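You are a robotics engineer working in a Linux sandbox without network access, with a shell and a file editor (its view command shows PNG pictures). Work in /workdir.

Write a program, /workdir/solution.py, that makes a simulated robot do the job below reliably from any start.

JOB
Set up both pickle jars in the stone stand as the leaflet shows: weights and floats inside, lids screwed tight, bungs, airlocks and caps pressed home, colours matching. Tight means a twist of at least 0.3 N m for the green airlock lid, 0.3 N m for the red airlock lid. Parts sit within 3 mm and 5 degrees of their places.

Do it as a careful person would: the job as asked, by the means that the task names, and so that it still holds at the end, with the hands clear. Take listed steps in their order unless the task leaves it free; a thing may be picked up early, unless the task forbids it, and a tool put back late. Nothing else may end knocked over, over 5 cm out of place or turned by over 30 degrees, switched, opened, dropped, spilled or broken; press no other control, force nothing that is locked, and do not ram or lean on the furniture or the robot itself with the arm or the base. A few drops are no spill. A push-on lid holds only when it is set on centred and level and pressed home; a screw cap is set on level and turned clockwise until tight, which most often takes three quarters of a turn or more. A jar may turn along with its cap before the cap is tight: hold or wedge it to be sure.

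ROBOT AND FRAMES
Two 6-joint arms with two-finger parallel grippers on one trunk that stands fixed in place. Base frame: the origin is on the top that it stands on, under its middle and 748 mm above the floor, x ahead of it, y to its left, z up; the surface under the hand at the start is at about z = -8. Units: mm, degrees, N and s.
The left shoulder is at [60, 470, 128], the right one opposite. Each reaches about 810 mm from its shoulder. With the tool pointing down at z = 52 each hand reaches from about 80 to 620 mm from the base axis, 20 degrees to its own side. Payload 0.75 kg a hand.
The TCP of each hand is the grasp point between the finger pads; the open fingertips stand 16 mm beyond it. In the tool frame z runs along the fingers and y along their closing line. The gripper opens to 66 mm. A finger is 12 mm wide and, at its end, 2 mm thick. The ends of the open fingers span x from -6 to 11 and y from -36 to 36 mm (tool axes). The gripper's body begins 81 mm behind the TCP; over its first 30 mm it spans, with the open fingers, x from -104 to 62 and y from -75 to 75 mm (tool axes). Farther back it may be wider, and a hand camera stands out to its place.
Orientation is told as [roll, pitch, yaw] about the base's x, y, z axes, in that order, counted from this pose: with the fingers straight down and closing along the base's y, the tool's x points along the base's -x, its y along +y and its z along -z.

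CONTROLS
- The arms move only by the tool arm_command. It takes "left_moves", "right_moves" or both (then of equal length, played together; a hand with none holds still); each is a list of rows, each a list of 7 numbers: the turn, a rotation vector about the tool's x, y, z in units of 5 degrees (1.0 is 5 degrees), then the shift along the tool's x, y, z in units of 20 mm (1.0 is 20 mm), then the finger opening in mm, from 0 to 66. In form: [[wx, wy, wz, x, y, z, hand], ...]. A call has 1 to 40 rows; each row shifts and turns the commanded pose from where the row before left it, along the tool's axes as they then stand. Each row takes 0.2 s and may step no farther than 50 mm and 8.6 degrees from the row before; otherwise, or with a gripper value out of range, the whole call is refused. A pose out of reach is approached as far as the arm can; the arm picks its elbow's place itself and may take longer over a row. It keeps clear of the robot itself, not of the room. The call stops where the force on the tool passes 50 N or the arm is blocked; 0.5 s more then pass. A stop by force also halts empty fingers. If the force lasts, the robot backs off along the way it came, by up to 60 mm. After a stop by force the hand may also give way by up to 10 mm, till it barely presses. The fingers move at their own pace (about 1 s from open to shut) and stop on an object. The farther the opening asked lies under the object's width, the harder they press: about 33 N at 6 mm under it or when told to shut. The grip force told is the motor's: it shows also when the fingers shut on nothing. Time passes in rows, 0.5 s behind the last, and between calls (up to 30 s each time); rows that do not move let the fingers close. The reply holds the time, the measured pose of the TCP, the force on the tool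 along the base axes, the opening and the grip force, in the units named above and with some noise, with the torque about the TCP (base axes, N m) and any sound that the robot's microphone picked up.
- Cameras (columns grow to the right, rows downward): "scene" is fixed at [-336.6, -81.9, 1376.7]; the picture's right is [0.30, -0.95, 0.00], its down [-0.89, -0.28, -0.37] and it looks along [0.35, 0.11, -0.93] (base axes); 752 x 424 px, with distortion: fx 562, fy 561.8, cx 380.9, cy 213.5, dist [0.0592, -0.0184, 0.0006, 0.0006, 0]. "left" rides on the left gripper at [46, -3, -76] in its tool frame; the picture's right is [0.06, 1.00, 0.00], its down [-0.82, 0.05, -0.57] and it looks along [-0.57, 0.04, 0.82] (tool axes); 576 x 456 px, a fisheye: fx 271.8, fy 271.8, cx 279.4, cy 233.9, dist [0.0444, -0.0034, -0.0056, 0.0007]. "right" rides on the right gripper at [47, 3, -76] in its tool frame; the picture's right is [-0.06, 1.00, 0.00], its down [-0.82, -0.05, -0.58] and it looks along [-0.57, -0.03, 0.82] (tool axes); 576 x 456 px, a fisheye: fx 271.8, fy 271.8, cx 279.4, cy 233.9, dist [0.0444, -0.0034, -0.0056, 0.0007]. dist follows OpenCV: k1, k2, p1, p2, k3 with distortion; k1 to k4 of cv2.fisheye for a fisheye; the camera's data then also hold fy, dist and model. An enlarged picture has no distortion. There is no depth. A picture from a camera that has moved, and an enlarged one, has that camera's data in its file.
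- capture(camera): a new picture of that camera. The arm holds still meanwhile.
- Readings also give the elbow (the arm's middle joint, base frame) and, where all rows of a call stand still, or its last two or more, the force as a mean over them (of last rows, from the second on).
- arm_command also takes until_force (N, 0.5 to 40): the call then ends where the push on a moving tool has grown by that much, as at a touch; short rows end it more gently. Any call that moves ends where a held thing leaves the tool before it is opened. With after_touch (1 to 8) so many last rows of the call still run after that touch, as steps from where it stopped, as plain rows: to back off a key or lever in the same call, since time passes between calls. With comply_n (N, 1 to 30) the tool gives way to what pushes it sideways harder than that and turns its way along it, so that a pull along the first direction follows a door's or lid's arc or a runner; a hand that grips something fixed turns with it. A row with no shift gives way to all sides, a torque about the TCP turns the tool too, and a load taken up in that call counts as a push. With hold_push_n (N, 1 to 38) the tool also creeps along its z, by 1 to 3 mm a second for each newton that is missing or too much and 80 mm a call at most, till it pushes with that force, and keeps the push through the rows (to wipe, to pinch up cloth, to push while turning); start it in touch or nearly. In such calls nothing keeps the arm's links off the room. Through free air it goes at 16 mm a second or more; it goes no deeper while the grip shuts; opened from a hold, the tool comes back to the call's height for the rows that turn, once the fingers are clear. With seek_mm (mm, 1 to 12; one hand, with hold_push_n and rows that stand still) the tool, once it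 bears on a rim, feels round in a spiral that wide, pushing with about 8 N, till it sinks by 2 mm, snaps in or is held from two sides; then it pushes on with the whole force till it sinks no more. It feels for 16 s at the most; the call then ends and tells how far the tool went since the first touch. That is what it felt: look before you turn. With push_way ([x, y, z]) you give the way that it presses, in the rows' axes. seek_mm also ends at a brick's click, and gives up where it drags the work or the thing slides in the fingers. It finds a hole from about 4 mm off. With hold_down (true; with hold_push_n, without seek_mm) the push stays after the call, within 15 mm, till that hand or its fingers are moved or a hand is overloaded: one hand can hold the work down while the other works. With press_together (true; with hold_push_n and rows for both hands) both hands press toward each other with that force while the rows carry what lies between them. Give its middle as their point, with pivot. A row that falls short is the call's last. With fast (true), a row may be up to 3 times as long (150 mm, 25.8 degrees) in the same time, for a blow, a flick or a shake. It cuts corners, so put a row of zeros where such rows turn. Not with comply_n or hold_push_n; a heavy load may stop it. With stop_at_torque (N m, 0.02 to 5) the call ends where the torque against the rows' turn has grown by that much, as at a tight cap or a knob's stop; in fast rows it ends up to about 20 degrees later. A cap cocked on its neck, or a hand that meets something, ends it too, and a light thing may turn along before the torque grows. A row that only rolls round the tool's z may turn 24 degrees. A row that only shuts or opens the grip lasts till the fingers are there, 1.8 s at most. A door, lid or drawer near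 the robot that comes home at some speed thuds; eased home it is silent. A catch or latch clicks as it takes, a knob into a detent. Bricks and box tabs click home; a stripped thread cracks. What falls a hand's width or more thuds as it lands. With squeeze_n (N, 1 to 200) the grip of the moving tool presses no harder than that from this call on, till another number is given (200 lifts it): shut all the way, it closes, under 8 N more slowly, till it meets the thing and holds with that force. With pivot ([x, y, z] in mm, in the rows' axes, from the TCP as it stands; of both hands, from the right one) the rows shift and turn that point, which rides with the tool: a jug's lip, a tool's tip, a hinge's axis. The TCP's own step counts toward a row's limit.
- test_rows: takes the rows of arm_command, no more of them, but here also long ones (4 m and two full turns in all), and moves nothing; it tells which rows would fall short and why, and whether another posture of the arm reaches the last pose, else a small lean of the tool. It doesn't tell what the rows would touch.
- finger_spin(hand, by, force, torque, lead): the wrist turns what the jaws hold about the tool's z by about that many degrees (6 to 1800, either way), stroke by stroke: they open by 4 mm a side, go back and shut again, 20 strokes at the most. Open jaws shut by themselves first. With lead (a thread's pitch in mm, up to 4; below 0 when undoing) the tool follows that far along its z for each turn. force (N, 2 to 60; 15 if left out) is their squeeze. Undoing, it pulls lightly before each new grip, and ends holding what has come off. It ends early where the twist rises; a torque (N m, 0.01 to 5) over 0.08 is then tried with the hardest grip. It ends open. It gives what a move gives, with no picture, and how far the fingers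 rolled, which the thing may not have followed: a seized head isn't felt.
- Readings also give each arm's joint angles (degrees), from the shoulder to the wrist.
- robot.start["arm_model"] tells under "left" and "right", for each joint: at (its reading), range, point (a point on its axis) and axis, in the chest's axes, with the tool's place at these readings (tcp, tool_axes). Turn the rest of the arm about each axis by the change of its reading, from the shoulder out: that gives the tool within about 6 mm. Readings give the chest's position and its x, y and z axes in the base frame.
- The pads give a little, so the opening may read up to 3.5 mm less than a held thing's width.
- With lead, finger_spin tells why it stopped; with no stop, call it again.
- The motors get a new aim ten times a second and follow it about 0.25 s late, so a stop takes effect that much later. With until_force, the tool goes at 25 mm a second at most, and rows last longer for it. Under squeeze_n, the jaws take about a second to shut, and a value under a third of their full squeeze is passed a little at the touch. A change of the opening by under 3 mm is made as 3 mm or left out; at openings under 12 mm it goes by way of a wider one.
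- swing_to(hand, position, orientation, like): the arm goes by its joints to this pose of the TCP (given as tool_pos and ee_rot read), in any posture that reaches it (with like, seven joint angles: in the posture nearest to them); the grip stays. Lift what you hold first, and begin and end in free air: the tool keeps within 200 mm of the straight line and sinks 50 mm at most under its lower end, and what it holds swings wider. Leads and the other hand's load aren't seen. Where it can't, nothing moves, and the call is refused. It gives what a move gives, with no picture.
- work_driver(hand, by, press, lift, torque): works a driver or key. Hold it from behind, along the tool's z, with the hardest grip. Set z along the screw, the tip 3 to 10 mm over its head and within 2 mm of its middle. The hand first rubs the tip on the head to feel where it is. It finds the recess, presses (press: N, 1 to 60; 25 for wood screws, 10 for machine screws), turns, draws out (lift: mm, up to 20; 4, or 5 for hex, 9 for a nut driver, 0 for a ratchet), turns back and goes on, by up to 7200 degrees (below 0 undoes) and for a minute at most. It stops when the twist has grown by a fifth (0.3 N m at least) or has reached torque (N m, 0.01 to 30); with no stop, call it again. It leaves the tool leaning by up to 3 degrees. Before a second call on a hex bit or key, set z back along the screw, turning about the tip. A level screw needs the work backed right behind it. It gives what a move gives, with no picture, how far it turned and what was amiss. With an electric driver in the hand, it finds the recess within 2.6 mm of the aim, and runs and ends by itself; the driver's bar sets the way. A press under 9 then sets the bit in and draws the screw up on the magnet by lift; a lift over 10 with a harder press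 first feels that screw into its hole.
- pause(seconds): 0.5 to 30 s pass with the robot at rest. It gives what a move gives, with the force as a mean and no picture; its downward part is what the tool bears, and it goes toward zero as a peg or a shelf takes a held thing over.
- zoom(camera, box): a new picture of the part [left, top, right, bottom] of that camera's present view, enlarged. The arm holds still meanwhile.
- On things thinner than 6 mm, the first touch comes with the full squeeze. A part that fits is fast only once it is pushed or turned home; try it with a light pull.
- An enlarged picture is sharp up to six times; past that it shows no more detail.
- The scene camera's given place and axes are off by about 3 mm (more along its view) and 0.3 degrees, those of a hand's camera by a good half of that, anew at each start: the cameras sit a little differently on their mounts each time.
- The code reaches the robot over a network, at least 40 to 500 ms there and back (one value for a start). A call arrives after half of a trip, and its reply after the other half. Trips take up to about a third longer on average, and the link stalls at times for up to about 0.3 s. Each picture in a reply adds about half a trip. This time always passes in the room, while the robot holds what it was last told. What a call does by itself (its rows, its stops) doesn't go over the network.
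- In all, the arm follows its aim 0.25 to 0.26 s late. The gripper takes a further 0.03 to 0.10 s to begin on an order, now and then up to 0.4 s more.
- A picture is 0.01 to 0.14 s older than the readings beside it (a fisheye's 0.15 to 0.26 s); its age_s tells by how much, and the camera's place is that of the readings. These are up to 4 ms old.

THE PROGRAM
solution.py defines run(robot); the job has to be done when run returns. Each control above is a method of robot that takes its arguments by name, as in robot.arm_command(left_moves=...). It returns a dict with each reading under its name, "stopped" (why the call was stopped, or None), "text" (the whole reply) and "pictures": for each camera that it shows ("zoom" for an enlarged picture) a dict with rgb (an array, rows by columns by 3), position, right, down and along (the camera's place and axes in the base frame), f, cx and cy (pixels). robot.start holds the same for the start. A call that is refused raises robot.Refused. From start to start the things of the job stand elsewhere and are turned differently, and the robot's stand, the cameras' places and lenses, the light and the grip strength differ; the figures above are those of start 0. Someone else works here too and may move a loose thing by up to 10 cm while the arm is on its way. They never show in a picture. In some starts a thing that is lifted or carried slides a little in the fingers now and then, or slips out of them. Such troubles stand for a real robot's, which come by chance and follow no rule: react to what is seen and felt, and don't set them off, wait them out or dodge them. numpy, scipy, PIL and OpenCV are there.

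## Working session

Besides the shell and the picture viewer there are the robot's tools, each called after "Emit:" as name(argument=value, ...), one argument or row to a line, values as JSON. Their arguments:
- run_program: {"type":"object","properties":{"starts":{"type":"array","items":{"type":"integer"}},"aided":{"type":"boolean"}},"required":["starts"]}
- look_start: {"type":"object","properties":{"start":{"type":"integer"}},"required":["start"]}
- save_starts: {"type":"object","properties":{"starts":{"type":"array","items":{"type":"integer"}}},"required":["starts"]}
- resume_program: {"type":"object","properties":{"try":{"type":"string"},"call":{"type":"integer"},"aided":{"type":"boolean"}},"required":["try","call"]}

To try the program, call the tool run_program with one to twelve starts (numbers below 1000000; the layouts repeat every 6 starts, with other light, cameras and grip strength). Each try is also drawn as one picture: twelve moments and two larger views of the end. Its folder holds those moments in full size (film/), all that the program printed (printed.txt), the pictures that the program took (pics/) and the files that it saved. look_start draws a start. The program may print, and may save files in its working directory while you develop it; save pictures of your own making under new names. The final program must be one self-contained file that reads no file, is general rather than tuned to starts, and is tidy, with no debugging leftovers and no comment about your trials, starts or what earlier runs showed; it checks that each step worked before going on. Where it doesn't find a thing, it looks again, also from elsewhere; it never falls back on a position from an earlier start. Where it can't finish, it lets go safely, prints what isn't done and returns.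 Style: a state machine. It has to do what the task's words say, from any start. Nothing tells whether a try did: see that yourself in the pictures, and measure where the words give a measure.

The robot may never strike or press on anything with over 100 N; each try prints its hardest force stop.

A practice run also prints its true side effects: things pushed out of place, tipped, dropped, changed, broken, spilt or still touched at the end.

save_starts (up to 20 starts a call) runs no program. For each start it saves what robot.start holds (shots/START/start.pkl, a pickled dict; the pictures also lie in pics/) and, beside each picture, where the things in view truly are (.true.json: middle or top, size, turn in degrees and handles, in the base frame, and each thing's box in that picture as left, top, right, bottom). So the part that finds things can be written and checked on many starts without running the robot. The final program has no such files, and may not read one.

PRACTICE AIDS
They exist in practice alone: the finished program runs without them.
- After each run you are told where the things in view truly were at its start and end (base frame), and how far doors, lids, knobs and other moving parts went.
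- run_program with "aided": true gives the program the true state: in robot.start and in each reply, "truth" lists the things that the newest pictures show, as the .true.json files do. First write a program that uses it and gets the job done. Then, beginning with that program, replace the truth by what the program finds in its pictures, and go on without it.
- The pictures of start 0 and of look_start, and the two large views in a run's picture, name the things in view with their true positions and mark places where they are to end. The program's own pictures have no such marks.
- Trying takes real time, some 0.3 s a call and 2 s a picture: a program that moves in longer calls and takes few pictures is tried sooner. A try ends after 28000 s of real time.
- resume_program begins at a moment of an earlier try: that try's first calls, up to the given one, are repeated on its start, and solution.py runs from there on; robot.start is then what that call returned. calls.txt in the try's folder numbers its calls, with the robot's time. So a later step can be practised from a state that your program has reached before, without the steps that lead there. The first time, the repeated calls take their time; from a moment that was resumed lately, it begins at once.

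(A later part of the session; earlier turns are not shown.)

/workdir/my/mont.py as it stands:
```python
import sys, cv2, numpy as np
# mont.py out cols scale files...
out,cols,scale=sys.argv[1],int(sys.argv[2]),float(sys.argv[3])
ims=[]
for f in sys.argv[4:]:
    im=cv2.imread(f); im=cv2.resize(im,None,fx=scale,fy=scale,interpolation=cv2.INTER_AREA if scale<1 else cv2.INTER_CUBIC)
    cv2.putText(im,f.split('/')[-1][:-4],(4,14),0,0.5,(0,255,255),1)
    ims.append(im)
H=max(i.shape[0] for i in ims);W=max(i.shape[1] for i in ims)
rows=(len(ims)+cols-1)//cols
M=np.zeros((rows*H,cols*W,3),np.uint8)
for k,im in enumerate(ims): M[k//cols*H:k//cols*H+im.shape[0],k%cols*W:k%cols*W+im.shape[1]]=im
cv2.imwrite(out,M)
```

```bash
cd /workdir; cat src/c_world.py; cat my/full.py my/devhead.py my/n.sh my/st.py
```

```text
# ---------------------------------------------------------------------------- estimation

def variances(shift, rise, tilt, turn):
    """Covariance of a twist: sideways and upward in mm, tilt and turn in degrees."""
    return np.diag(np.square([shift, shift, rise, tilt * DEG, tilt * DEG, turn * DEG]))


class Belief:
    """Mean and covariance of everything that is estimated."""

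    def __init__(self):
        self.x, self.cov = np.zeros(0), np.zeros((0, 0))

    def add(self, sigmas):
        indices = np.arange(len(sigmas)) + len(self.x)
        self.x = np.r_[self.x, np.zeros(len(sigmas))]
        self.cov = np.pad(self.cov, (0, len(sigmas)))
        self.cov[indices, indices] = np.square(sigmas)
        return indices

    def replace(self, indices, rows, noise):
        """The errors of these entries become rows @ (all errors) plus noise."""
        cross = rows @ self.cov
        cross[:, indices] = cross @ rows.T + noise
        self.cov[indices], self.cov[:, indices] = cross, cross.T

    def absorb(self, pose_of, rows, fit):
        gain = self.cov @ rows.T @ np.linalg.inv(fit.spread)
        target = fit.expected @ nudge(rows @ gain @ fit.twist)
        self.x = self.x + gain @ fit.twist
        self.x += gain @ between(pose_of(self.x), target)
        self.cov -= gain @ (fit.spread - fit.remaining) @ gain.T
        self.cov = (self.cov + self.cov.T) / 2


class Linkage:
    """One arm's chain of joints, with the errors that its readings don't show."""

    JOINTS = [0, 1, 3, 4, 5, 6]
    OFFSET, GAIN, SAG = slice(0, 6), slice(6, 12), slice(12, 14)
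    LINKS, LOCAL, MOUNT = slice(14, 44), slice(44, 50), slice(50, 56)
    LOCAL_NOISE = variances(0.9, 0.9, 0.2, 0.15)
    ELBOW, STRETCHED = 2, 13 * DEG

    def __init__(self, start, side, belief):
        model, chest = start['arm_model'][side], np.array(start['chest position'])
        zero, axes, points = (np.array(model[key])[self.JOINTS] for key in ('at', 'axis', 'point'))
        self.zero, self.axes, self.points = zero * DEG, unit(axes), points + chest
        self.tool_at_zero = frame(model['tcp'] + chest,
                                  Rotation.from_matrix(np.transpose(model['tool_axes'])).as_rotvec())
        self.lens = inverse(read_pose(start, side)) @ camera_pose(start['pictures'][side])
        self.belief, self.last_look = belief, self.zero
        self.indices = belief.add(np.r_[
            [3 * DEG] * 6, [1 * DEG] * 6, [1 * DEG] * 2, [4] * 3, [1 * DEG] * 3,
            ([1] * 3 + [0.3 * DEG] * 3) * 4, np.diag(self.LOCAL_NOISE) ** 0.5,
            [1.3, 1.3, 1.8], [0.2 * DEG] * 3])

    def chain(self, joints, x=None):
        """The pose of each joint's link and of the tool: as read, or with the errors in x."""
        error = np.zeros(len(self.indices)) if x is None else x[self.indices]
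        angles = (joints - self.zero) * (1 + error[self.GAIN]) + error[self.OFFSET]
        angles[1:3] += error[self.SAG] * np.sin([joints[1], joints[1] + joints[2]])
        flaws = np.r_[error[self.LINKS], error[self.LOCAL]].reshape(6, 6)
        pose, links, previous = np.eye(4), [], np.zeros(3)
        for axis, point, angle, flaw in zip(self.axes, self.points, angles, flaws):
            pose = pose @ frame(point - previous + flaw[:3], flaw[3:]) @ frame(turn=axis * angle)
            links.append(pose)
            previous = point
        return links, pose @ frame(-previous) @ self.tool_at_zero

    def tool(self, joints, x=None):
        return self.chain(joints, x)[1]

    def mount(self, x):
        return self.lens @ nudge(x[self.indices[self.MOUNT]])

    def solve(self, goal, joints, x=None, tip=None):
        """The joint angles near the given ones that put the tool at goal, or nearest to it.

        With tip, a point of the tool, the wrist stays as it is and only that point is placed.
        """
        used, offset = (6, np.eye(4)) if tip is None else (3, frame(tip))
        weights = np.repeat([1, 1000], 3)
        for _ in range(25):
            links, tool = self.chain(joints, x)
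            tool = tool @ offset
            miss = (between(tool, goal @ offset).reshape(2, 3) @ tool[:3, :3].T).ravel()
            axes = np.array([link[:3, :3] @ axis for link, axis in zip(links, self.axes)])
            levers = tool[:3, 3] - np.array([link[:3, 3] for link in links])
            jacobian = (np.c_[np.cross(axes, levers), axes] * weights).T[:used, :used]
            least = np.where(np.arange(used) == self.ELBOW, self.STRETCHED - joints[:used], -np.inf)
            step = lsq_linear(jacobian, (miss * weights)[:used], (least, np.inf), 'bvls').x
            step = np.pad(step, (0, 6 - used))
            joints = joints + step * min(1, 0.5 / (abs(step).max() + 1e-12))
            if abs(step).max() < 1e-3:
                break
        return joints

    def forget(self, travel):
        """The local error fades, and a new one grows, as the arm travels this many mm."""
        kept, local = np.exp(-0.5 * (travel / 110) ** 2), self.indices[self.LOCAL]
        self.belief.x[local] *= kept
        self.belief.replace(local, kept * np.eye(len(self.belief.x))[local],
                            (1 - kept ** 2) * self.LOCAL_NOISE)

    def look_from(self, joints):
        self.forget(np.linalg.norm((joints - self.last_look) * (400, 400, 400, 200, 200, 0)))
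        self.last_look = joints


def read_pose(reply, side):
    turn = Rotation.from_euler('xyz', reply[side + '_ee_rot'], degrees=True)
    return frame(reply[side + '_tool_pos'], turn.as_rotvec()) @ DOWN


def camera_pose(picture):
    axes = np.transpose([picture[key] for key in ('right', 'down', 'along')])
    return frame(picture['position'], Rotation.from_matrix(axes).as_rotvec())


class Thing:
    """A part's estimated pose: in the room, or in the tool's frame while an arm holds it.

    Once it is seated on a base, it moves with that base.
    """

    def __init__(self, belief, kind, colour=None):
        self.belief, self.kind, self.colour, self.shape = belief, kind, colour, SHAPES[kind]
        self.indices = belief.add(np.ones(6))
        self.anchor = self.holder = self.base = None

    def __str__(self):
        return f'{self.colour} {self.kind}' if self.colour else self.kind

    @property
    def looks(self):
        """The colour that its face shows."""
        if self.kind == 'jar':
            return {'green': 'tomato', 'red': 'pepper'}[self.colour]
        return 'pale' if self.kind in ('stand', 'weight', 'float') else self.colour

    @property
    def stack(self):
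        """The thing and all that it sits on, from the top down."""
        return [self, *self.base.stack] if self.base else [self]

    @property
    def known(self):
        return self.stack[-1].anchor is not None

    def at(self, x):
        pose = self.anchor @ nudge(x[self.indices])
        return self.base.at(x) @ pose if self.base else pose

    @property
    def pose(self):
        return self.at(self.belief.x)

    @property
    def place(self):
        """The pose in the room, held or not."""
        return self.holder.pose @ self.pose if self.holder else self.pose

    def corners(self, margin):
        size = self.shape.radius + margin
        return carry(self.place, np.vstack([loop(circle(size, 8), z) for z in (0, self.shape.height)]))

    def define(self, pose_of, noise, holder=None, base=None):
        """From now on the thing is at pose_of(state) from its holder or base, give or take noise."""
        x = self.belief.x
        anchor, rows = pose_of(x), slopes(pose_of, x, range(len(x)))
        self.belief.replace(self.indices, rows, noise)
        self.anchor, self.holder, self.base = anchor, holder, base
        x[self.indices] = 0

    def loosen(self, noise):
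        self.belief.cov[np.ix_(self.indices, self.indices)] += noise


# The share of a thing's edges that a picture has to bear out: to follow it, and to find it anew.
SUPPORT = {'stand': (0.72, 0.72), 'jar': (0.48, 0.48), 'weight': (0.6, 0.72), 'lid': (0.55, 0.62),
           'bung': (0.55, 0.62), 'airlock': (0.6, 0.65), 'float': (0.5, 0.5), 'cap': (0.6, 0.7)}


class World:
    """All that the robot knows of the room, and how pictures add to it."""

    def __init__(self):
        self.belief, self.things, self.arms = Belief(), [], []
        self.table_index = self.belief.add([8])[0]

    def table(self, x):
        return x[self.table_index] - 8

    def new(self, kind, colour=None):
        self.things.append(Thing(self.belief, kind, colour))
        return self.things[-1]

    def camera(self, view, x):
        return view.arm.linkage.tool(view.joints, x) @ view.arm.linkage.mount(x)

    def in_camera(self, view, thing, x):
        if thing.holder is view.arm:
            return inverse(view.arm.linkage.mount(x)) @ thing.at(x)
        return inverse(self.camera(view, x)) @ thing.at(x)

    def in_view(self, view):
        return [t for t in self.things if t.known and t.holder in (None, view.arm)]

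    def finger(self, view, side, x):
        return inverse(view.arm.linkage.mount(x)) @ frame((0, side * view.arm.opening / 2, 0))

    def calibrate_mount(self, view):
        """Finds where the camera truly sits on the hand, from the outline of the open fingers."""
        linkage = view.arm.linkage

        def jaws(x):
            return inverse(linkage.mount(x))

        rows = slopes(jaws, self.belief.x, linkage.indices[Linkage.MOUNT])
        fit = Fit(view, OPEN_JAWS, jaws(self.belief.x), rows @ self.belief.cov @ rows.T, []).run()
        if fit is not None and fit.support > 0.7:
            self.belief.absorb(jaws, rows, fit)

    def screens(self, view, thing):
        x = self.belief.x
        return ([(FINGERS[side], self.finger(view, side, x)) for side in FINGERS]
                + [(POST, inverse(self.camera(view, x)))]
                + [(other.shape, self.in_camera(view, other, x))
                   for other in self.in_view(view) if other is not thing])

    def match(self, view, thing, slack=None):
        """Fits the thing where it is expected, or up to about slack (a covariance) from there."""
        pose_of = functools.partial(self.in_camera, view, thing)
        rows = slopes(pose_of, self.belief.x,
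                      np.concatenate([part.indices for part in (view.arm.linkage, *thing.stack)]))
        spread = rows @ self.belief.cov @ rows.T
        if slack is not None:
            spread += rows[:, thing.indices] @ slack @ rows[:, thing.indices].T
        fit = Fit(view, thing.shape, pose_of(self.belief.x), spread, self.screens(view, thing))
        return pose_of, rows, fit.run()

    def merit(self, thing, fit):
        """The share of the edges that the picture bears out, or 0 if the fit isn't believable."""
        least = SUPPORT[thing.kind][0] * (0.8 if thing.holder and thing.kind == 'jar' else 1)
        return fit.support if fit and fit.support > least and fit.surprise < 5.5 else 0.0

    def observe(self, view, thing, slack=None):
        """True if the thing is there, False if it isn't, None if the picture can't tell.

        With slack, it may also have moved by about that much.
        """
        pose_of, rows, fit = self.match(view, thing)
        if slack is not None and self.merit(thing, fit) < 0.85:
            moved = self.match(view, thing, slack)[2]
            if self.merit(thing, moved) > self.merit(thing, fit) + 0.1:
                thing.loosen(slack)
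                fit = moved
        if not self.merit(thing, fit):
            return False if fit is not None and fit.share > 0.45 else None
        self.belief.absorb(pose_of, rows, fit)
        if thing.kind == 'stand' and fit.share > 0.7:
            view.balance(np.median(fit.face_colours(), axis=0))
        return True

    def landmarks(self, view):
        """The things that stand wholly in the picture."""
        back = inverse(self.camera(view, self.belief.x))
        return [thing for thing in self.in_view(view) if thing.holder is None
                and view.shows(view.project(carry(back, thing.corners(0)))).mean() > 0.6]

    def candidates(self, view, thing, middle, reach, level):
        """Places and yaws within reach of middle where the picture resembles the thing."""
        shape, back = thing.shape, inverse(self.camera(view, self.belief.x))
        ticks = np.arange(-reach, reach, 4.0 if thing.kind in ('stand', 'jar') else 2.0)
        grid = np.stack(np.meshgrid(ticks + middle[0], ticks + middle[1], level), -1).reshape(-1, 3)
        grid = grid[view.shows(view.project(carry(back, grid + (0, 0, shape.height))), 8)]
        if thing.kind != 'stand':
            grid = grid[grid[:, 1] * view.arm.outward > 0]
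        coloured = likeness(view.rgb, thing.looks)
        for other in self.in_view(view):
            if thing not in other.stack and other.kind != 'stand':
                outline = carry(self.in_camera(view, other, self.belief.x), np.vstack(other.shape.lines))
                if outline[:, 2].min() > 10:
                    cv2.fillConvexPoly(coloured, cv2.convexHull(np.int32(view.project(outline))), 0)
        points, ways, numbers = shape.edges(np.array([0, 0, 300.0]), shape.radius / 4)
        top = points[:, 2] > shape.height - 6
        found = []
        for yaw in range(0, 180, 5) if thing.kind == 'stand' else [0]:
            def pixels(places, local):
                return view.project(carry(back, places[:, None] + carry(upright((0, 0, 0), yaw), local)))
            share = view.nearest(coloured, pixels(grid, shape.face)).mean(1)
            likely = share > (0.25 if thing.kind == 'jar' else 0.6)
            places, score = grid[likely], share[likely]
            if thing.kind != 'jar':
                here = pixels(places, points[top])
                normals = unit(pixels(places, (points + ways)[top]) - here)[..., ::-1] * (1, -1)
                score = view.edgeness(here, normals, shape.faint, 1 + (thing.kind == 'stand')).mean(1)
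            found.append(np.c_[places, np.full(len(places), yaw), score])
        found, chosen = np.vstack(found), []
        while len(found) and len(chosen) < 7:
            best = found[found[:, 4].argmax()]
            near = np.linalg.norm(found[:, :2] - best[:2], axis=1) < min(shape.radius, 25)
            if thing.kind == 'jar':
                best = found[near & (found[:, 4] > 0.9 * best[4])].mean(0)
            chosen += [best[:4] + (0, 0, 0, yaw)
                       for yaw in (range(-30, 50, 15) if thing.kind == 'jar' else [0])]
            found = found[~near]
        return chosen

    def put_on_ray(self, view, thing, place, rest, doubt):
        """Stands the thing, rest above the table, where the picture shows this place."""
        height = thing.shape.height * (0.6 if thing.kind == 'jar' else 1)
        camera = self.camera(view, self.belief.x)
        sighted = inverse(camera) @ upright(place[:3] + (0, 0, height), place[3])

        def standing(x):
            camera = self.camera(view, x)
            eye, point = camera[:3, 3], (camera @ sighted)[:3, 3]
            level = self.table(x) + rest + height + x[thing.indices[2]]
            hit = eye + (point - eye) * (level - eye[2]) / (point[2] - eye[2])
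            return upright(hit - (0, 0, height), yaw_of(camera @ sighted))

        self.belief.x[thing.indices] = 0
        self.belief.replace(thing.indices, np.zeros((6, len(self.belief.x))), np.eye(6) * doubt ** 2)
        shift, turn = {'jar': (4, 5), 'stand': (3, 3)}.get(thing.kind, (1.5, 1))
        thing.define(standing, variances(shift, 0.1, 1.5 if thing.kind == 'airlock' else 0.2, turn))

    def find(self, view, thing, middle, reach, rest, doubt=0.3):
        """Searches the picture for the thing, standing rest (give or take doubt) over the table."""
        others = [t.pose[:2, 3] for t in self.in_view(view) if thing not in t.stack and t.holder is None]
        bare, rated = all(t.base is not thing for t in self.things), []
        for place in self.candidates(view, thing, middle, reach, self.table(self.belief.x) + rest):
            if all(np.linalg.norm(place[:2] - other) > 22 for other in others):
                self.put_on_ray(view, thing, place, rest, doubt)
                fit = self.match(view, thing)[2]
                if (self.merit(thing, fit) and fit.colour_share(thing.looks) > 0.45
                        and fit.support * fit.share > (SUPPORT[thing.kind][1] if bare else 0.3)
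                        and (thing.kind != 'cap' or fit.mottle() < 0.1)):
                    rated.append((fit.support, len(rated), place))
        if rated:
            self.put_on_ray(view, thing, max(rated)[2], rest, doubt)
        if not (rated and self.observe(view, thing)):
            thing.anchor = None
        return thing.known


RESUME=None; STOP=None
import os
if os.path.exists('/workdir/my/resume.txt'): exec(open('/workdir/my/resume.txt').read())
def main(robot):
    N=lambda:robot.n+robot.base
    obs=World.observe; log=[]; want=[]
    def observe(w,v,t,slack=None):
        f=w.match(v,t)[2] if t in want else None; r=obs(w,v,t,slack)
        if t in want: log.append(f'{t.kind}:{str(r)[0]}'+(f' {f.support:.2f}/{f.share:.2f} s{f.surprise:.1f}'+(f' c{f.colour_share(t.looks):.1f}' if not r else '') if f else ''))
        w.lastview=v; return r
    World.observe=observe
    lk=Job.look
    def look(j,*a,**k):
        log.clear(); want[:]=a; r=lk(j,*a,**k); want.clear(); note('  look',N(),*log); v=j.world.__dict__.pop('lastview'); draw(j.world,v,j.world.in_view(v),f'v{N():03d}_{j.part.kind}'); return r
    Job.look=look
    st=Job.seat; last=['']
    def seat(j,h): P=j.in_socket(); last[0]=f'{(P[:3,3]-(0,0,h)).round(1)} tilt {tilt_of(P):.1f}'+(f' turned {j.turned:.0f} twist {j.twist:.2f}' if j.turned else ''); st(j,h)
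    Job.seat=seat
    snd=Arm.send
    def send(a,aims,rest,**o):
        r=snd(a,aims,rest,**o); j=J[0]; s=''
        if j.part is not None and j.part.known and j.stand.known and j.kit.base_of(j.part).known and a is j.arm:
            P=j.in_socket()
            if np.linalg.norm(P[:2,3])<12 and j.part.holder: s=f'sock {np.r_[j.socket()[:2,:2]@P[:2,3],P[2,3]].round(1)} tilt {tilt_of(P):.1f}'
        note('    mv',N(),a.side[0],len(aims)-1,s or a.pose[:3,3].round(1),f'yaw {yaw_of(a.pose):.0f} F',a.force.round(),f'T {a.torque[2]:.2f} op {a.opening}',tru(robot,j.part) if j.part is not None and j.part.colour and robot.truth else '',robot.last.get('heard') or '',(r or '')[:70]); return r
    Arm.send=send
    if RESUME: job,name=load(RESUME,robot); state=getattr(job,name)
    else: job=Job(robot); state=job.survey
    J=[job]
    while state is not None:
        job.world.__dict__.pop('lastview',None)
        dump((job,state.__name__),robot,f'{state.__name__} {job.part}')
        if STOP and STOP(job,state.__name__): break
        if state.__name__=='next_part' and job.part in (job.kit.done if job.kit else []): note('## placed',job.part,last[0],f'setbacks {job.setbacks}')
        n=job.setbacks; state=job.advance(state)
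        if job.setbacks>n: note('## SETBACK',N())

# ======== DEV ========
import pickle, time as _time, traceback
np.set_printoptions(suppress=True,linewidth=200,precision=2)
class Rec:
    def __init__(s,robot): s._r=robot; s.start=robot.start; s.Refused=robot.Refused; s.log=[('start',{},robot.start)]; s.n=0; s.last=robot.start; s.truth={}; s._t(robot.start)
    def _t(s,r):
        for t in r.get('truth') or []:
            if 'size' in t: s.truth[(t['name'],t['centre'][1]>0 if t['name'] in('pickle weight','airlock float') else None)]=t
    def __getattr__(s,name):
        if name.startswith('__'): raise AttributeError(name)
        def f(**kw):
            r=getattr(s._r,name)(**kw); s.n+=1; s._t(r)
            if 'clock' in r: s.last=r
            c=dict(r); c['pictures']={k:{a:b for a,b in p.items() if a!='rgb'} for k,p in r.get('pictures',{}).items()}
            s.log.append((name,kw,c)); return r
        return f
    def save(s): pickle.dump(s.log,open('log.pkl','wb'))
import builtins
_F=None
def note(*a):
    global _F
    if _F is None: _F=open('notes.txt','w')
    builtins.print(*a,file=_F,flush=True)
def print(*a):
    note('!!',*a)
    if not str(a[0]).startswith(('green','red')): builtins.print(str(a[0])[-300:])
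def run(robot):
    r=Rec(robot)
    try: main(r)
    except Exception: print(traceback.format_exc())
    finally: r.save()
class _P(pickle.Pickler):
    def persistent_id(s,o):
        if isinstance(o,Rec): return ('rec',)
        if isinstance(o,type) and globals().get(o.__name__) is o: return ('cls',o.__name__)
        if isinstance(o,Shape): return ('shape',[k for k in SHAPES if SHAPES[k] is o][0])
        if isinstance(o,np.ndarray) and o.ndim==3 and o.shape[0]>300: return ('img',)
def dump(obj,robot,tag):
    with open(f'state_{robot.n+robot.base}.pkl','wb') as f: _P(f).dump(obj)
    note('== call',robot.n+robot.base,tag,'t',robot.last['clock'])
def load(path,robot):
    class U(pickle.Unpickler):
        def persistent_load(s,p): return robot if p[0]=='rec' else None if p[0]=='img' else globals()[p[1]] if p[0]=='cls' else SHAPES[p[1]]
    robot.base=int(path.split('_')[-1][:-4])
    return U(open(path,'rb')).load()
Rec.base=0
def tname(t):
    if t.kind=='stand': return ('jar stand',None)
    if t.kind in('weight','float'): return ({'weight':'pickle weight','float':'airlock float'}[t.kind],t.colour=='green')
    return (t.colour+' '+{'jar':{'green':'tomato jar','red':'pepper jar'}[t.colour],'lid':'airlock lid','cap':'airlock cap'}.get(t.kind,t.kind),None)
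def tru(robot,t):
    u=robot.truth.get(tname(t))
    return np.full(5,np.nan) if u is None else np.array([*u['centre'],u.get('yaw',0),u.get('tilt',0)],float)
def draw(w,v,things,name):
    im=np.clip(v.rgb[:,:,::-1],0,255).astype(np.uint8).copy()
    for t in things:
        if not t.known: continue
        f=Fit(v,t.shape,w.in_camera(v,t,w.belief.x),np.eye(6),w.screens(v,t))
        for u in v.project(carry(f.pose,f.points)): cv2.circle(im,tuple(u.round().astype(int)),1,(255,0,255) if t.holder is None else (255,255,0),-1)
    cv2.imwrite(name+'.jpg',im)
#!/bin/bash
# n.sh run from to
awk -v a=$2 -v b=$3 '{n=($1=="==")?$3:$2; if ($1=="##") n=p; p=n; if (n+0>=a && n+0<=b) print}' /workdir/runs/$1/notes.txt | sed 's/  */ /g; s/\[ /[/g; s/ \]/]/g; s/\. / /g; s/\.\]/]/g; s/^ mv //' | cut -c1-${4:-170}
# load states of full runs offline
import sys,glob,re,os
exec(''.join(open(f).read() for f in sorted(glob.glob('/workdir/src/[a-z]_*.py')))+open('/workdir/my/devhead.py').read())
class Dummy: base=0
def states(run):
    out=[]
    for l in open(f'/workdir/runs/{run}/notes.txt'):
        if l.startswith('== call'): p=l.split(); out.append((int(p[2]),p[3],' '.join(p[4:-2])))
    return out
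def state(run,n):
    job=load(f'/workdir/runs/{run}/state_{n}.pkl',Dummy())[0]
    for t in job.world.things: t.__dict__.setdefault('base',None)
    return job
@functools.lru_cache(20)
def runlog(run): return pickle.load(open(f'/workdir/runs/{run}/log.pkl','rb'))
def view(run,n,job):
    L=runlog(run); name,kw,r=L[n]; (c,p),=r['pictures'].items(); arm=[a for a in job.world.arms if a.side==kw['camera']][0]
    last=next(L[k][2] for k in range(n,-1,-1) if 'left_tool_pos' in L[k][2]); arm.read(dict(last,stopped=None))
    p=dict(p,rgb=cv2.imread(picfile(run,n))[:,:,::-1].copy())
    return View(p,arm,arm.linkage.solve(camera_pose(p)@inverse(arm.linkage.lens),arm.joints))
def shots(run,a,b): return [n for n in range(a+1,b+1) if runlog(run)[n][0] in('zoom','capture')]
@functools.lru_cache(50)
def picfiles(run):
    F=sorted((f for f in glob.glob(f'/workdir/runs/{run}/pics/*.png') if '/000_' not in f),key=lambda f:int(f.split('/')[-1].split('_')[0]))
    return dict(zip(shots(run,0,len(runlog(run))-1),F))
def picfile(run,n): return picfiles(run)[n]
print=builtins.print
```

```bash
cd /workdir; my/n.sh 030_start55 90 172 150 | head -60; echo; my/n.sh 030_start60 85 158 150 | head -40
```

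```text
90 r 8 [181.1 -56.8 179.6] yaw 111 F [1 -0 -6] T 0.01 op 65.9 [177 -58 74 -68 0] 
== call 90 check red jar t 179.1
 look 91 stand:T 0.98/0.40 s1.8
 look 92 jar:T 0.67/0.90 s1.1
== call 92 next_part red jar t 179.1
## placed red jar [0.8 0.7 0.1] tilt 0.2 setbacks 0
93 r 11 [168.3 -331.3 200.7] yaw 90 F [3 6 3] T -0.03 op 65.9 [177 -58 74 -68 0] 
== call 93 approach green weight t 184.8
95 l 13 [226.4 289.5 99] yaw -51 F [0 1 4] T -0.02 op 25.5 [215 291 19 -87 0] 
 look 96 weight:T 0.88/1.00 s1.6
97 l 3 [224.7 288.8 57.2] yaw -54 F [0 0 5] T 0.04 op 25.5 [191 237 19 -87 0] 
 look 98 weight:F 0.07/0.93 s0.5 c0.9
== call 98 recover green weight t 192.2
99 l 0 [224.7 288.9 57.2] yaw -54 F [0 -1 4] T 0.08 op 25.5 [191 237 19 -87 0] 
100 l 4 [224.6 287.8 97.5] yaw -55 F [0 -0 -5] T 0.00 op 25.5 [191 237 19 -87 0] 
== call 100 search green weight t 196.3
101 l 14 [251 280.1 249.8] yaw -90 F [-4 4 -5] T 0.02 op 65.4 [191 237 19 -87 0] 
103 l 7 [151.2 261.6 191.4] yaw -90 F [1 -0 5] T -0.03 op 65.4 [191 237 19 -87 0] 
== call 104 approach green weight t 204.8
106 l 23 [207.3 238.5 98.5] yaw -180 F [1 0 4] T -0.04 op 25.5 [191 237 19 -87 0] 
 look 107 weight:T 0.85/1.00 s2.4
108 l 3 [201.8 236.8 58] yaw 176 F [1 0 4] T -0.04 op 25.5 [191 237 19 -87 0] 
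 look 109 weight:T 0.83/0.94 s0.8
== call 109 pick green weight t 215.1
110 l 3 [197.6 235.7 37.7] yaw 176 F [1 -1 3] T -0.08 op 25.5 [191 237 19 -87 0] 
111 l 2 [197 237.1 33.7] yaw 177 F [-0 -0 3] T -0.05 op 25.5 [191 237 19 -87 0] 
112 l 2 [197.7 236.7 35.7] yaw 177 F [3 -5 -5] T -0.03 op 25.5 [191 237 19 -87 0] 
113 l 0 [197.7 237.3 36.7] yaw 177 F [3 -2 0] T 0.03 op 12.3 [191 238 19 -86 0] 
114 l 4 [197 237 73] yaw 177 F [1 0 -6] T 0.04 op 12.7 [190 237 55 -86 0] 
 look 115 weight:T 0.90/0.66 s0.8
== call 115 bring green weight t 225.0
== call 169 recover green weight t 225.0
== call 169 bring green weight t 225.0

 look 85 jar:T 0.71/0.89 s1.2
== call 85 next_part red jar t 149.9
## placed red jar [1.3 -0.4 -0.2] tilt 0.3 setbacks 0
86 r 12 [170.5 -329.7 200.6] yaw 90 F [3 5 2] T 0.00 op 66.0 [167 -40 70 -71 0] 
== call 86 approach green weight t 154.8
88 l 13 [240.3 337.2 93.4] yaw -49 F [-1 0 3] T 0.00 op 25.3 [248 335 15 -84 0] 
 look 89 weight:T 0.86/1.00 s1.3
90 l 3 [239.6 336.2 52.9] yaw -50 F [-2 2 1] T 0.00 op 25.3 [217 290 15 -85 0] 
 look 91 weight:F 0.09/0.93 s0.7 c1.0
== call 91 recover green weight t 161.3
92 l 0 [239.6 336.2 53] yaw -50 F [-1 -0 2] T -0.01 op 25.3 [217 290 15 -85 0] 
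93 l 4 [239.5 335.8 93.2] yaw -50 F [0 -2 -5] T -0.02 op 25.3 [217 290 15 -85 0] 
== call 93 search green weight t 164.6
94 l 15 [250.5 280.4 249.6] yaw -90 F [-2 5 -4] T 0.00 op 65.2 [217 290 15 -85 0] 
96 l 7 [151.7 260.8 190.5] yaw -90 F [-0 1 4] T 0.06 op 65.2 [217 290 15 -85 0] 
== call 97 approach green weight t 172.6
99 l 24 [217.2 293.2 94.3] yaw -180 F [-1 -1 4] T -0.03 op 25.3 [217 290 15 -85 0] 
 look 100 weight:T 0.85/1.00 s2.1
101 l 3 [211.4 291.6 54] yaw 179 F [0 -0 3] T 0.02 op 25.3 [217 290 15 -85 0] 
 look 102 weight:T 0.88/0.94 s0.7
== call 102 pick green weight t 181.8
103 l 3 [209.4 290.9 35.1] yaw 179 F [1 1 4] T -0.03 op 25.3 [217 290 15 -85 0] 
104 l 2 [208 291.6 31.6] yaw 180 F [-1 2 1] T -0.03 op 25.3 [217 290 15 -85 0] 
105 l 0 [207.9 291.5 31.6] yaw 180 F [0 0 3] T -0.03 op 12.6 [217 289 15 -85 0] 
106 l 4 [207.8 291.5 67.5] yaw 179 F [1 -0 -5] T 0.04 op 12.6 [217 289 51 -85 0] 
 look 107 weight:T 0.78/0.65 s0.6
== call 107 bring green weight t 188.7
== call 155 recover green weight t 188.7
== call 155 bring green weight t 188.7
```

```bash
cd /workdir; my/n.sh 030_start59 255 346 150
```

```text
255 r 24 [172.1 -329.6 201.5] yaw 90 F [3 6 2] T 0.00 op 66.0 [120 -53 135 -108 0] 
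== call 255 approach green bung t 498.7
257 l 12 [48.3 192.8 90.2] yaw -59 F [-0 -0 4] T 0.02 op 45.0 [53 182 15 -89 0] 
 look 258 bung:T 0.97/1.00 s0.5
259 l 3 [52.1 187.7 51.6] yaw -58 F [-1 -2 5] T 0.05 op 45.0 [53 182 15 -89 0] 
 look 260 bung:T 0.98/1.00 s0.3
== call 260 pick green bung t 504.9
261 l 2 [52.4 184 49.4] yaw -58 F [0 7 1] T 0.02 op 45.0 [53 182 15 -89 0] 
262 l 2 [52.6 184.3 52.1] yaw -58 F [1 -8 -1] T 0.03 op 45.0 [53 182 15 -89 0] 
263 l 2 [51.9 187 47.8] yaw -59 F [-0 0 3] T -0.02 op 45.0 [53 182 15 -89 0] 
264 l 3 [53.5 185.1 35.6] yaw -59 F [0 -2 4] T 0.05 op 45.0 [53 182 15 -89 0] 
265 l 2 [53.5 184.3 32.2] yaw -59 F [-1 -1 4] T 0.03 op 45.0 [53 182 15 -89 0] 
266 l 0 [54 185.3 30.3] yaw -58 F [-0 2 3] T 0.01 op 22.2 [54 183 15 -91 0] 
267 l 4 [53.3 185.5 66.1] yaw -58 F [-0 -0 -6] T -0.05 op 21.5 [53 183 50 -91 0] 
 look 268 bung:T 0.43/0.58 s0.8
== call 268 bring green bung t 517.3
270 l 14 [139.3 28.8 207.4] yaw -91 F [-2 13 -5] T -0.04 op 21.5 [140 29 190 -124 10] 
 look 271 stand:T 1.00/0.20 s1.1
 look 272 lid:F 0.28/0.97 s3.2 c1.0 bung:T 0.72/0.63 s0.4
273 l 4 sock [0.9 -1.6 34.1] tilt 0.2 yaw -92 F [2 -12 3] T 0.02 op 21.2 [143 54 175 -125 9] 
 look 274 lid:T 0.84/0.58 s2.9 bung:T 0.73/0.62 s0.3
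== call 274 insert green bung t 525.5
275 l 2 sock [-1.8 -1 26.9] tilt 0.5 yaw -93 F [2 -11 3] T 0.05 op 23.8 [139 54 169 -125 8] 
276 l 2 sock [0.7 -0.3 26.9] tilt 0.4 yaw -92 F [1 -10 2] T 0.02 op 23.8 [141 55 169 -125 8] 
277 l 2 sock [0.6 -0.3 26.9] tilt 0.4 yaw -92 F [2 -5 -2] T -0.05 op 23.8 [141 55 169 -125 8] 
278 l 2 sock [-0 -0.4 27] tilt 0.4 yaw -92 F [2 -8 0] T -0.01 op 23.8 [141 55 169 -125 8] 
279 l 2 sock [-0.2 -0.1 18.7] tilt 0.8 yaw -93 F [-0 -2 4] T 0.02 op 23.8 [140 55 161 -125 9] 
280 l 2 sock [0 -0.2 14.3] tilt 0.1 yaw -92 F [2 -12 3] T -0.03 op 23.8 [141 55 156 -125 9] 
 look 281 lid:T 0.79/0.50 s0.9 bung:T 0.35/0.59 s2.1
== call 281 recover green bung t 535.8
282 l 2 sock [0.4 6.6 36.3] tilt 8.8 yaw -92 F [-0 1 -5] T 0.00 op 23.8 [141 55 169 -125 9] 
== call 282 bring green bung t 537.9
284 l 4 [141 27 204.1] yaw -92 F [2 -11 4] T 0.00 op 23.8 [140 25 187 -125 0] 
 look 285 stand:T 1.00/0.23 s2.4
 look 286 lid:F 0.86/1.00 s6.8 c1.0 bung:T 0.90/0.68 s0.3
287 l 4 sock [0.5 0.3 33.8] tilt 0.3 yaw -92 F [2 -10 2] T 0.00 op 23.8 [142 50 167 -124 0] 
 look 288 lid:T 0.80/0.63 s2.1 bung:T 0.89/0.66 s0.4
== call 288 insert green bung t 543.3
289 l 2 sock [0.1 0.5 23.6] tilt 0.4 yaw -92 F [1 -0 4] T 0.01 op 23.8 [140 50 157 -125 0] 
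290 l 2 sock [-0.1 -0.7 26.5] tilt 0.4 yaw -92 F [0 -2 -2] T -0.01 op 23.8 [140 49 160 -125 1] 
291 l 2 sock [-0.6 0.2 26.4] tilt 0.4 yaw -92 F [1 -10 2] T 0.02 op 23.8 [140 50 160 -125 1] 
292 l 2 sock [0.9 0.8 26.4] tilt 0.4 yaw -92 F [1 -8 1] T 0.01 op 23.8 [141 50 160 -125 1] 
293 l 2 sock [0.9 -0.2 25.5] tilt 0.3 yaw -92 F [-3 9 -4] T -0.01 op 23.8 [141 49 159 -125 1] 
294 l 2 sock [0.7 -0.3 25.5] tilt 0.3 yaw -92 F [-1 6 -2] T -0.03 op 23.8 [141 49 159 -125 1] 
295 l 2 sock [-1.8 0.6 24.5] tilt 0.1 yaw -92 F [0 -1 2] T 0.01 op 23.8 [139 50 158 -125 0] 
296 l 3 sock [-0.2 -0.2 18.5] tilt 0.8 yaw -92 F [-3 10 -4] T 0.02 op 23.8 [140 49 151 -125 0] 
297 l 2 sock [0.4 -0.2 17.1] tilt 0.3 yaw -92 F [2 -10 4] T 0.01 op 23.8 [141 49 150 -125 1] 
298 l 1 sock [0.5 -0.1 17] tilt 0.3 yaw -92 F [0 -2 8] T 0.00 op 23.8 [141 49 150 -125 1] 
299 l 1 sock [0.3 -0.6 16.5] tilt 0.5 yaw -92 F [-1 4 8] T 0.05 op 23.8 [141 49 150 -125 0] 
 look 300 lid:T 0.76/0.48 s1.1 bung:T 0.95/0.66 s1.5
== call 300 fasten green bung t 560.1
== call 300 press green bung t 560.1
301 l 0 sock [0.2 -0.5 16.9] tilt 0.3 yaw -92 F [-0 3 9] T 0.00 op 23.0 [141 49 150 -125 0] 
302 l 2 sock [-0.1 -0.1 17.1] tilt 0.2 yaw -92 F [1 -5 14] T -0.05 op 23.0 [140 49 150 -125 0] 
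303 l 1 sock [-0.4 0.4 16.8] tilt 0.1 yaw -92 F [-1 -0 18] T -0.01 op 23.0 [140 50 150 -125 0] 
304 l 2 sock [-0.2 0.4 16.7] tilt 0.1 yaw -92 F [1 -3 24] T 0.04 op 23.0 [140 50 150 -125 0] 
305 l 1 sock [-0.1 0.4 16.7] tilt 0.1 yaw -92 F [1 -4 26] T 0.01 op 23.0 [140 50 150 -125 0] 
306 l 1 sock [0.1 0.5 16] tilt 0.1 yaw -92 F [1 -10 28] T 0.02 op 23.0 [140 50 149 -125 0] snap 
307 l 1 sock [0.2 0.5 16.1] tilt 0.1 yaw -92 F [-1 6 1] T 0.05 op 23.0 [141 50 149 -125 0] 
== call 307 release green bung t 569.8
308 l 0 [141.5 52 165.9] yaw -92 F [0 -3 2] T 0.05 op 37.0 [140 50 149 -125 0] 
309 l 4 [141.7 52.2 198.8] yaw -92 F [0 1 -5] T -0.02 op 37.0 [140 50 149 -125 0] 
== call 309 check green bung t 573.6
 look 310 stand:T 0.93/0.28 s3.1
 look 311 bung:T 0.71/1.00 s0.7
== call 311 next_part green bung t 573.6
## placed green bung [0 0 1.1] tilt 0.2 setbacks 1
312 l 12 [169.3 330.1 200] yaw -90 F [3 -5 3] T -0.02 op 37.0 [140 50 149 -125 0] 
== call 312 approach red bung t 578.6
314 r 13 [40 -156.1 90.6] yaw 119 F [0 -0 3] T 0.00 op 45.0 [38 -157 15 -100 0] 
 look 315 bung:T 0.98/1.00 s0.8
316 r 3 [38.7 -154.9 50.8] yaw 119 F [-0 2 4] T -0.03 op 45.0 [38 -157 15 -100 0] 
 look 317 bung:T 0.98/1.00 s0.5
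== call 317 pick red bung t 585.0
318 r 3 [36.8 -154.5 35] yaw 119 F [-1 2 4] T -0.02 op 45.0 [38 -157 15 -100 0] 
319 r 2 [38.3 -154.2 31] yaw 120 F [-1 1 3] T 0.02 op 45.0 [38 -157 15 -100 0] 
320 r 0 [38.3 -154.1 30.5] yaw 120 F [0 -1 2] T 0.03 op 22.0 [38 -157 15 -99 0] 
321 r 4 [38.1 -155.2 66.6] yaw 120 F [-1 -0 -6] T 0.06 op 21.0 [38 -157 51 -99 1] 
 look 322 bung:T 0.48/0.58 s1.3
== call 322 bring red bung t 593.3
324 r 16 [120.1 -24.5 201.1] yaw 89 F [-1 -13 -6] T 0.05 op 21.0 [120 -32 184 -131 15] 
 look 325 stand:N
 look 326 lid:T 0.90/0.91 s0.4 bung:T 0.64/0.72 s1.2
327 r 3 sock [0.5 1.4 35.4] tilt 0.5 yaw 90 F [0 14 3] T -0.05 op 21.0 [120 -56 178 -130 15] 
 look 328 lid:T 0.74/0.38 s1.0 bung:T 0.67/0.74 s1.5
== call 328 insert red bung t 601.7
329 r 4 sock [0.8 0.5 25] tilt 0.3 yaw 89 F [-1 -10 -3] T 0.04 op 23.5 [120 -56 169 -131 18] 
330 r 2 sock [-0.9 0.7 25.7] tilt 0.2 yaw 89 F [2 13 1] T 0.00 op 23.5 [119 -56 170 -131 18] 
331 r 1 sock [0.1 -0.2 25.6] tilt 0.2 yaw 89 F [1 13 2] T -0.04 op 23.5 [119 -57 170 -131 18] 
332 r 2 sock [-0 -0.4 18] tilt 1.3 yaw 89 F [0 2 3] T -0.01 op 23.5 [119 -57 162 -131 19] 
333 r 3 sock [0.7 0.9 15.2] tilt 0.2 yaw 89 F [1 14 3] T -0.05 op 23.5 [120 -57 160 -131 17] 
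 look 334 lid:T 0.63/0.30 s1.0 bung:F 0.32/0.68 s1.8 c1.0
== call 334 fasten red bung t 610.8
== call 334 press red bung t 610.8
335 r 0 sock [0.6 0.8 15.4] tilt 0.2 yaw 89 F [2 12 1] T -0.02 op 23.0 [120 -57 160 -131 17] 
336 r 1 sock [0.9 -1 11.6] tilt 0.5 yaw 89 F [1 4 9] T 0.02 op 23.0 [120 -58 156 -131 18] 
337 r 2 sock [0.9 -0.5 11.3] tilt 0.3 yaw 89 F [2 12 8] T 0.02 op 23.0 [120 -57 156 -131 18] 
== call 337 release red bung t 615.1
338 r 0 [120.5 -49.2 171.3] yaw 89 F [1 10 2] T -0.03 op 37.0 [120 -53 153 -132 45] 
339 r 4 [119.6 -47.9 203.3] yaw 89 F [-1 -12 -5] T -0.02 op 37.0 [120 -53 153 -132 45] 
== call 339 check red bung t 618.1
 look 340 stand:T 0.93/0.37 s1.3
 look 341 bung:F 0.33/0.84 s1.9 c1.0
342 r 3 [120.1 -23.6 210.5] yaw 89 F [-0 -16 -6] T -0.01 op 37.0 [120 -53 153 -132 45] 
 look 343 stand:T 0.94/0.28 s0.4
 look 344 bung:F 0.20/0.90 s3.7 c1.0
== call 344 recover red bung t 621.2
345 r 0 [119.9 -23.6 210.3] yaw 89 F [-1 -16 -6] T 0.06 op 37.0 [120 -53 153 -132 45] 
346 r 4 [119.5 -23.2 236.2] yaw 89 F [-1 -16 -7] T 0.05 op 37.0 [120 -53 153 -132 45] out of reach
== call 346 search red bung t 624.7
```

```bash
cd /workdir; r=runs/030_start59; python3 my/mont.py /tmp/m.png 3 0.5 $r/v272* $r/v274* $r/v281* $r/v326* $r/v328* $r/v334*; sed -n 1,140p src/b_vision.py
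```

```text
# ---------------------------------------------------------------------------- pictures

class View:
    """One picture of a hand camera, with its lens and the arm's joint angles."""

    def __init__(self, picture, arm, joints):
        self.arm, self.joints = arm, joints
        self.focal = np.array([picture['f'], picture.get('fy', picture['f'])])
        self.centre = np.array([picture['cx'], picture['cy']])
        self.fisheye = picture['dist'] if picture.get('model') == 'fisheye' else None
        self.size = np.array(picture['rgb'].shape[1::-1])
        self.rgb = cv2.GaussianBlur(np.float32(picture['rgb'] / arm.cast), (0, 0), 0.8)
        self._tensors = {}

    def balance(self, grey):
        """Takes the cast that a grey thing shows out of this and all later pictures of the camera."""
        self.rgb /= grey / grey.mean()
        self.arm.cast *= grey / grey.mean()

    def project(self, points):
        """Pixels of points given in the camera's frame."""
        across, depth = points[..., :2], points[..., 2:]
        if self.fisheye is None:
            return across / np.maximum(depth, 1e-3) * self.focal + self.centre
        radius = np.linalg.norm(across, axis=-1, keepdims=True) + 1e-9
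        angle = np.minimum(np.arctan2(radius, depth), 1.3)
        bent = angle * np.polyval([*self.fisheye[::-1], 1], angle ** 2)
        return across * bent / radius * self.focal + self.centre

    def flow(self, pose, points):
        """Pixel motion (n x 2 x 6) of a thing's points for a twist of the thing."""
        here = self.project(carry(pose, points))
        shift = np.stack([self.project(carry(pose, points + 0.01 * axis)) - here
                          for axis in np.eye(3)], -1) / 0.01
        return np.concatenate([shift, np.cross(points[:, None], shift)], -1)

    def shows(self, pixels, margin=4):
        inside = np.all((pixels > margin) & (pixels < self.size - 1 - margin), axis=-1)
        if self.fisheye is not None:
            inside &= np.linalg.norm(pixels - self.centre, axis=-1) < 1.03 * self.focal[0]
        return inside

    def sample(self, pixels):
        """Colours at a two-dimensional array of pixels."""
        return cv2.remap(self.rgb, pixels.astype(np.float32), None, cv2.INTER_CUBIC,
                         borderMode=cv2.BORDER_REPLICATE)

    def nearest(self, image, pixels):
        index = np.clip(np.rint(pixels), 0, self.size - 1).astype(np.int32)
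        return image[index[..., 1], index[..., 0]]

    def edgeness(self, pixels, normals, faint, blur=1):
        """From 0 to 1: how clearly an edge with this normal runs through each pixel."""
        if blur not in self._tensors:
            image = cv2.GaussianBlur(self.rgb, (0, 0), 0.7 * blur)
            gx, gy = (cv2.Sobel(image, -1, *order, scale=blur ** 0.5 / 8)
                      for order in ((1, 0), (0, 1)))
            self._tensors[blur] = np.dstack([(a * b).sum(2)
                                             for a, b in ((gx, gx), (gx, gy), (gy, gy))])
        xx, xy, yy = np.moveaxis(self.nearest(self._tensors[blur], pixels), -1, 0)
        nx, ny = np.moveaxis(normals.astype(np.float32), -1, 0)
        across = xx * nx * nx + 2 * xy * nx * ny + yy * ny * ny
        excess = np.maximum(np.sqrt(abs(across)) - 2 * np.sqrt(abs(xx + yy - across)), 0)
        return excess / (excess + faint)

    def edge_offsets(self, pixels, normals, reach, faint):
        """Distance along each normal to the likeliest edge, and that edge's weight."""
        steps = np.arange(-reach - 1, reach + 1.01, 0.5)
        line = pixels[:, None] + steps[:, None] * normals[:, None]
        side = (normals[:, ::-1] * (1, -1))[:, None]
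        profile = sum(self.sample(line + k * side) for k in (-2, 0, 2)) / 3
        slope = np.linalg.norm(profile[:, 2:] - profile[:, :-2], axis=2)
        before, here, after = slope[:, :-2], slope[:, 1:-1], slope[:, 2:]
        merit = np.sqrt(here) * np.exp(-(steps[2:-2] / reach) ** 2)
        merit[(here < before) | (here <= after)] = 0
        best = np.arange(len(pixels)), merit.argmax(1)
        bend = np.minimum(before[best] - 2 * here[best] + after[best], -1e-6)
        offsets = steps[2:-2][best[1]] + np.clip((before - after)[best] / bend / 4, -0.5, 0.5)
        clarity = self.edgeness(pixels + offsets[:, None] * normals, normals, faint)
        return offsets, clarity * (merit[best] > 0)


def tint(rgb):
    """Logarithms of red and of blue over green."""
    logs = np.log(np.maximum(rgb, 0) + 8)
    return logs[..., 0] - logs[..., 1], logs[..., 2] - logs[..., 1]


def has_colour(rgb, colour):
    red, blue = tint(rgb)
    if colour == 'green':
        return (red < -0.17) & (blue < -0.2)
    if colour == 'red':
        return (red > 0.4) & (blue > -0.45)
    if colour == 'tomato':
        return (red < 0.15) & (blue < -0.36)
    if colour == 'pepper':
        return red > 0.28
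    return (abs(red) < 0.22) & (blue > -0.27) & (rgb[..., 1] > 50)


def likeness(rgb, colour):
    """From 0 to 1 for each pixel. Pickles behind glass are told from the wood around them."""
    like = has_colour(rgb, colour).astype(np.float32)
    if colour in ('tomato', 'pepper'):
        red, blue = tint(rgb)
        wood = np.median(np.r_[red[(blue < -0.15) & (rgb[..., 1] > 50)], 0.2])
        like *= np.clip((red - wood) / (0.6 if colour == 'pepper' else -0.25), 0, 1)
    return like


# ---------------------------------------------------------------------------- shapes

def circle(radius, count=96):
    angles = np.arange(count) * 2 * np.pi / count
    return radius * np.c_[np.cos(angles), np.sin(angles)]


def rounded_square(half, corner):
    arc = circle(corner, 40)
    return arc + (half - corner) * np.sign(arc + 1e-6 * arc[:, ::-1] * (-1, 1))


def loop(outline, height):
    points = np.c_[outline, np.full(len(outline), height)]
    return np.vstack([points, points[:1]])


def rectangle(middle, half_x, half_y, height):
    """Four lines that stop short of the corners."""
    corners = loop(np.array([(1, 1), (-1, 1), (-1, -1), (1, -1)]) * (half_x, half_y)
                   + (middle, 0), height)
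    return [np.array([a + 4 * unit(b - a), b - 4 * unit(b - a)])
            for a, b in zip(corners, corners[1:])]


class Shape:
    """What a thing looks like, about the middle of its foot.

    lines: sharp edges; walls: (outline, low, high), seen by their silhouettes;
```

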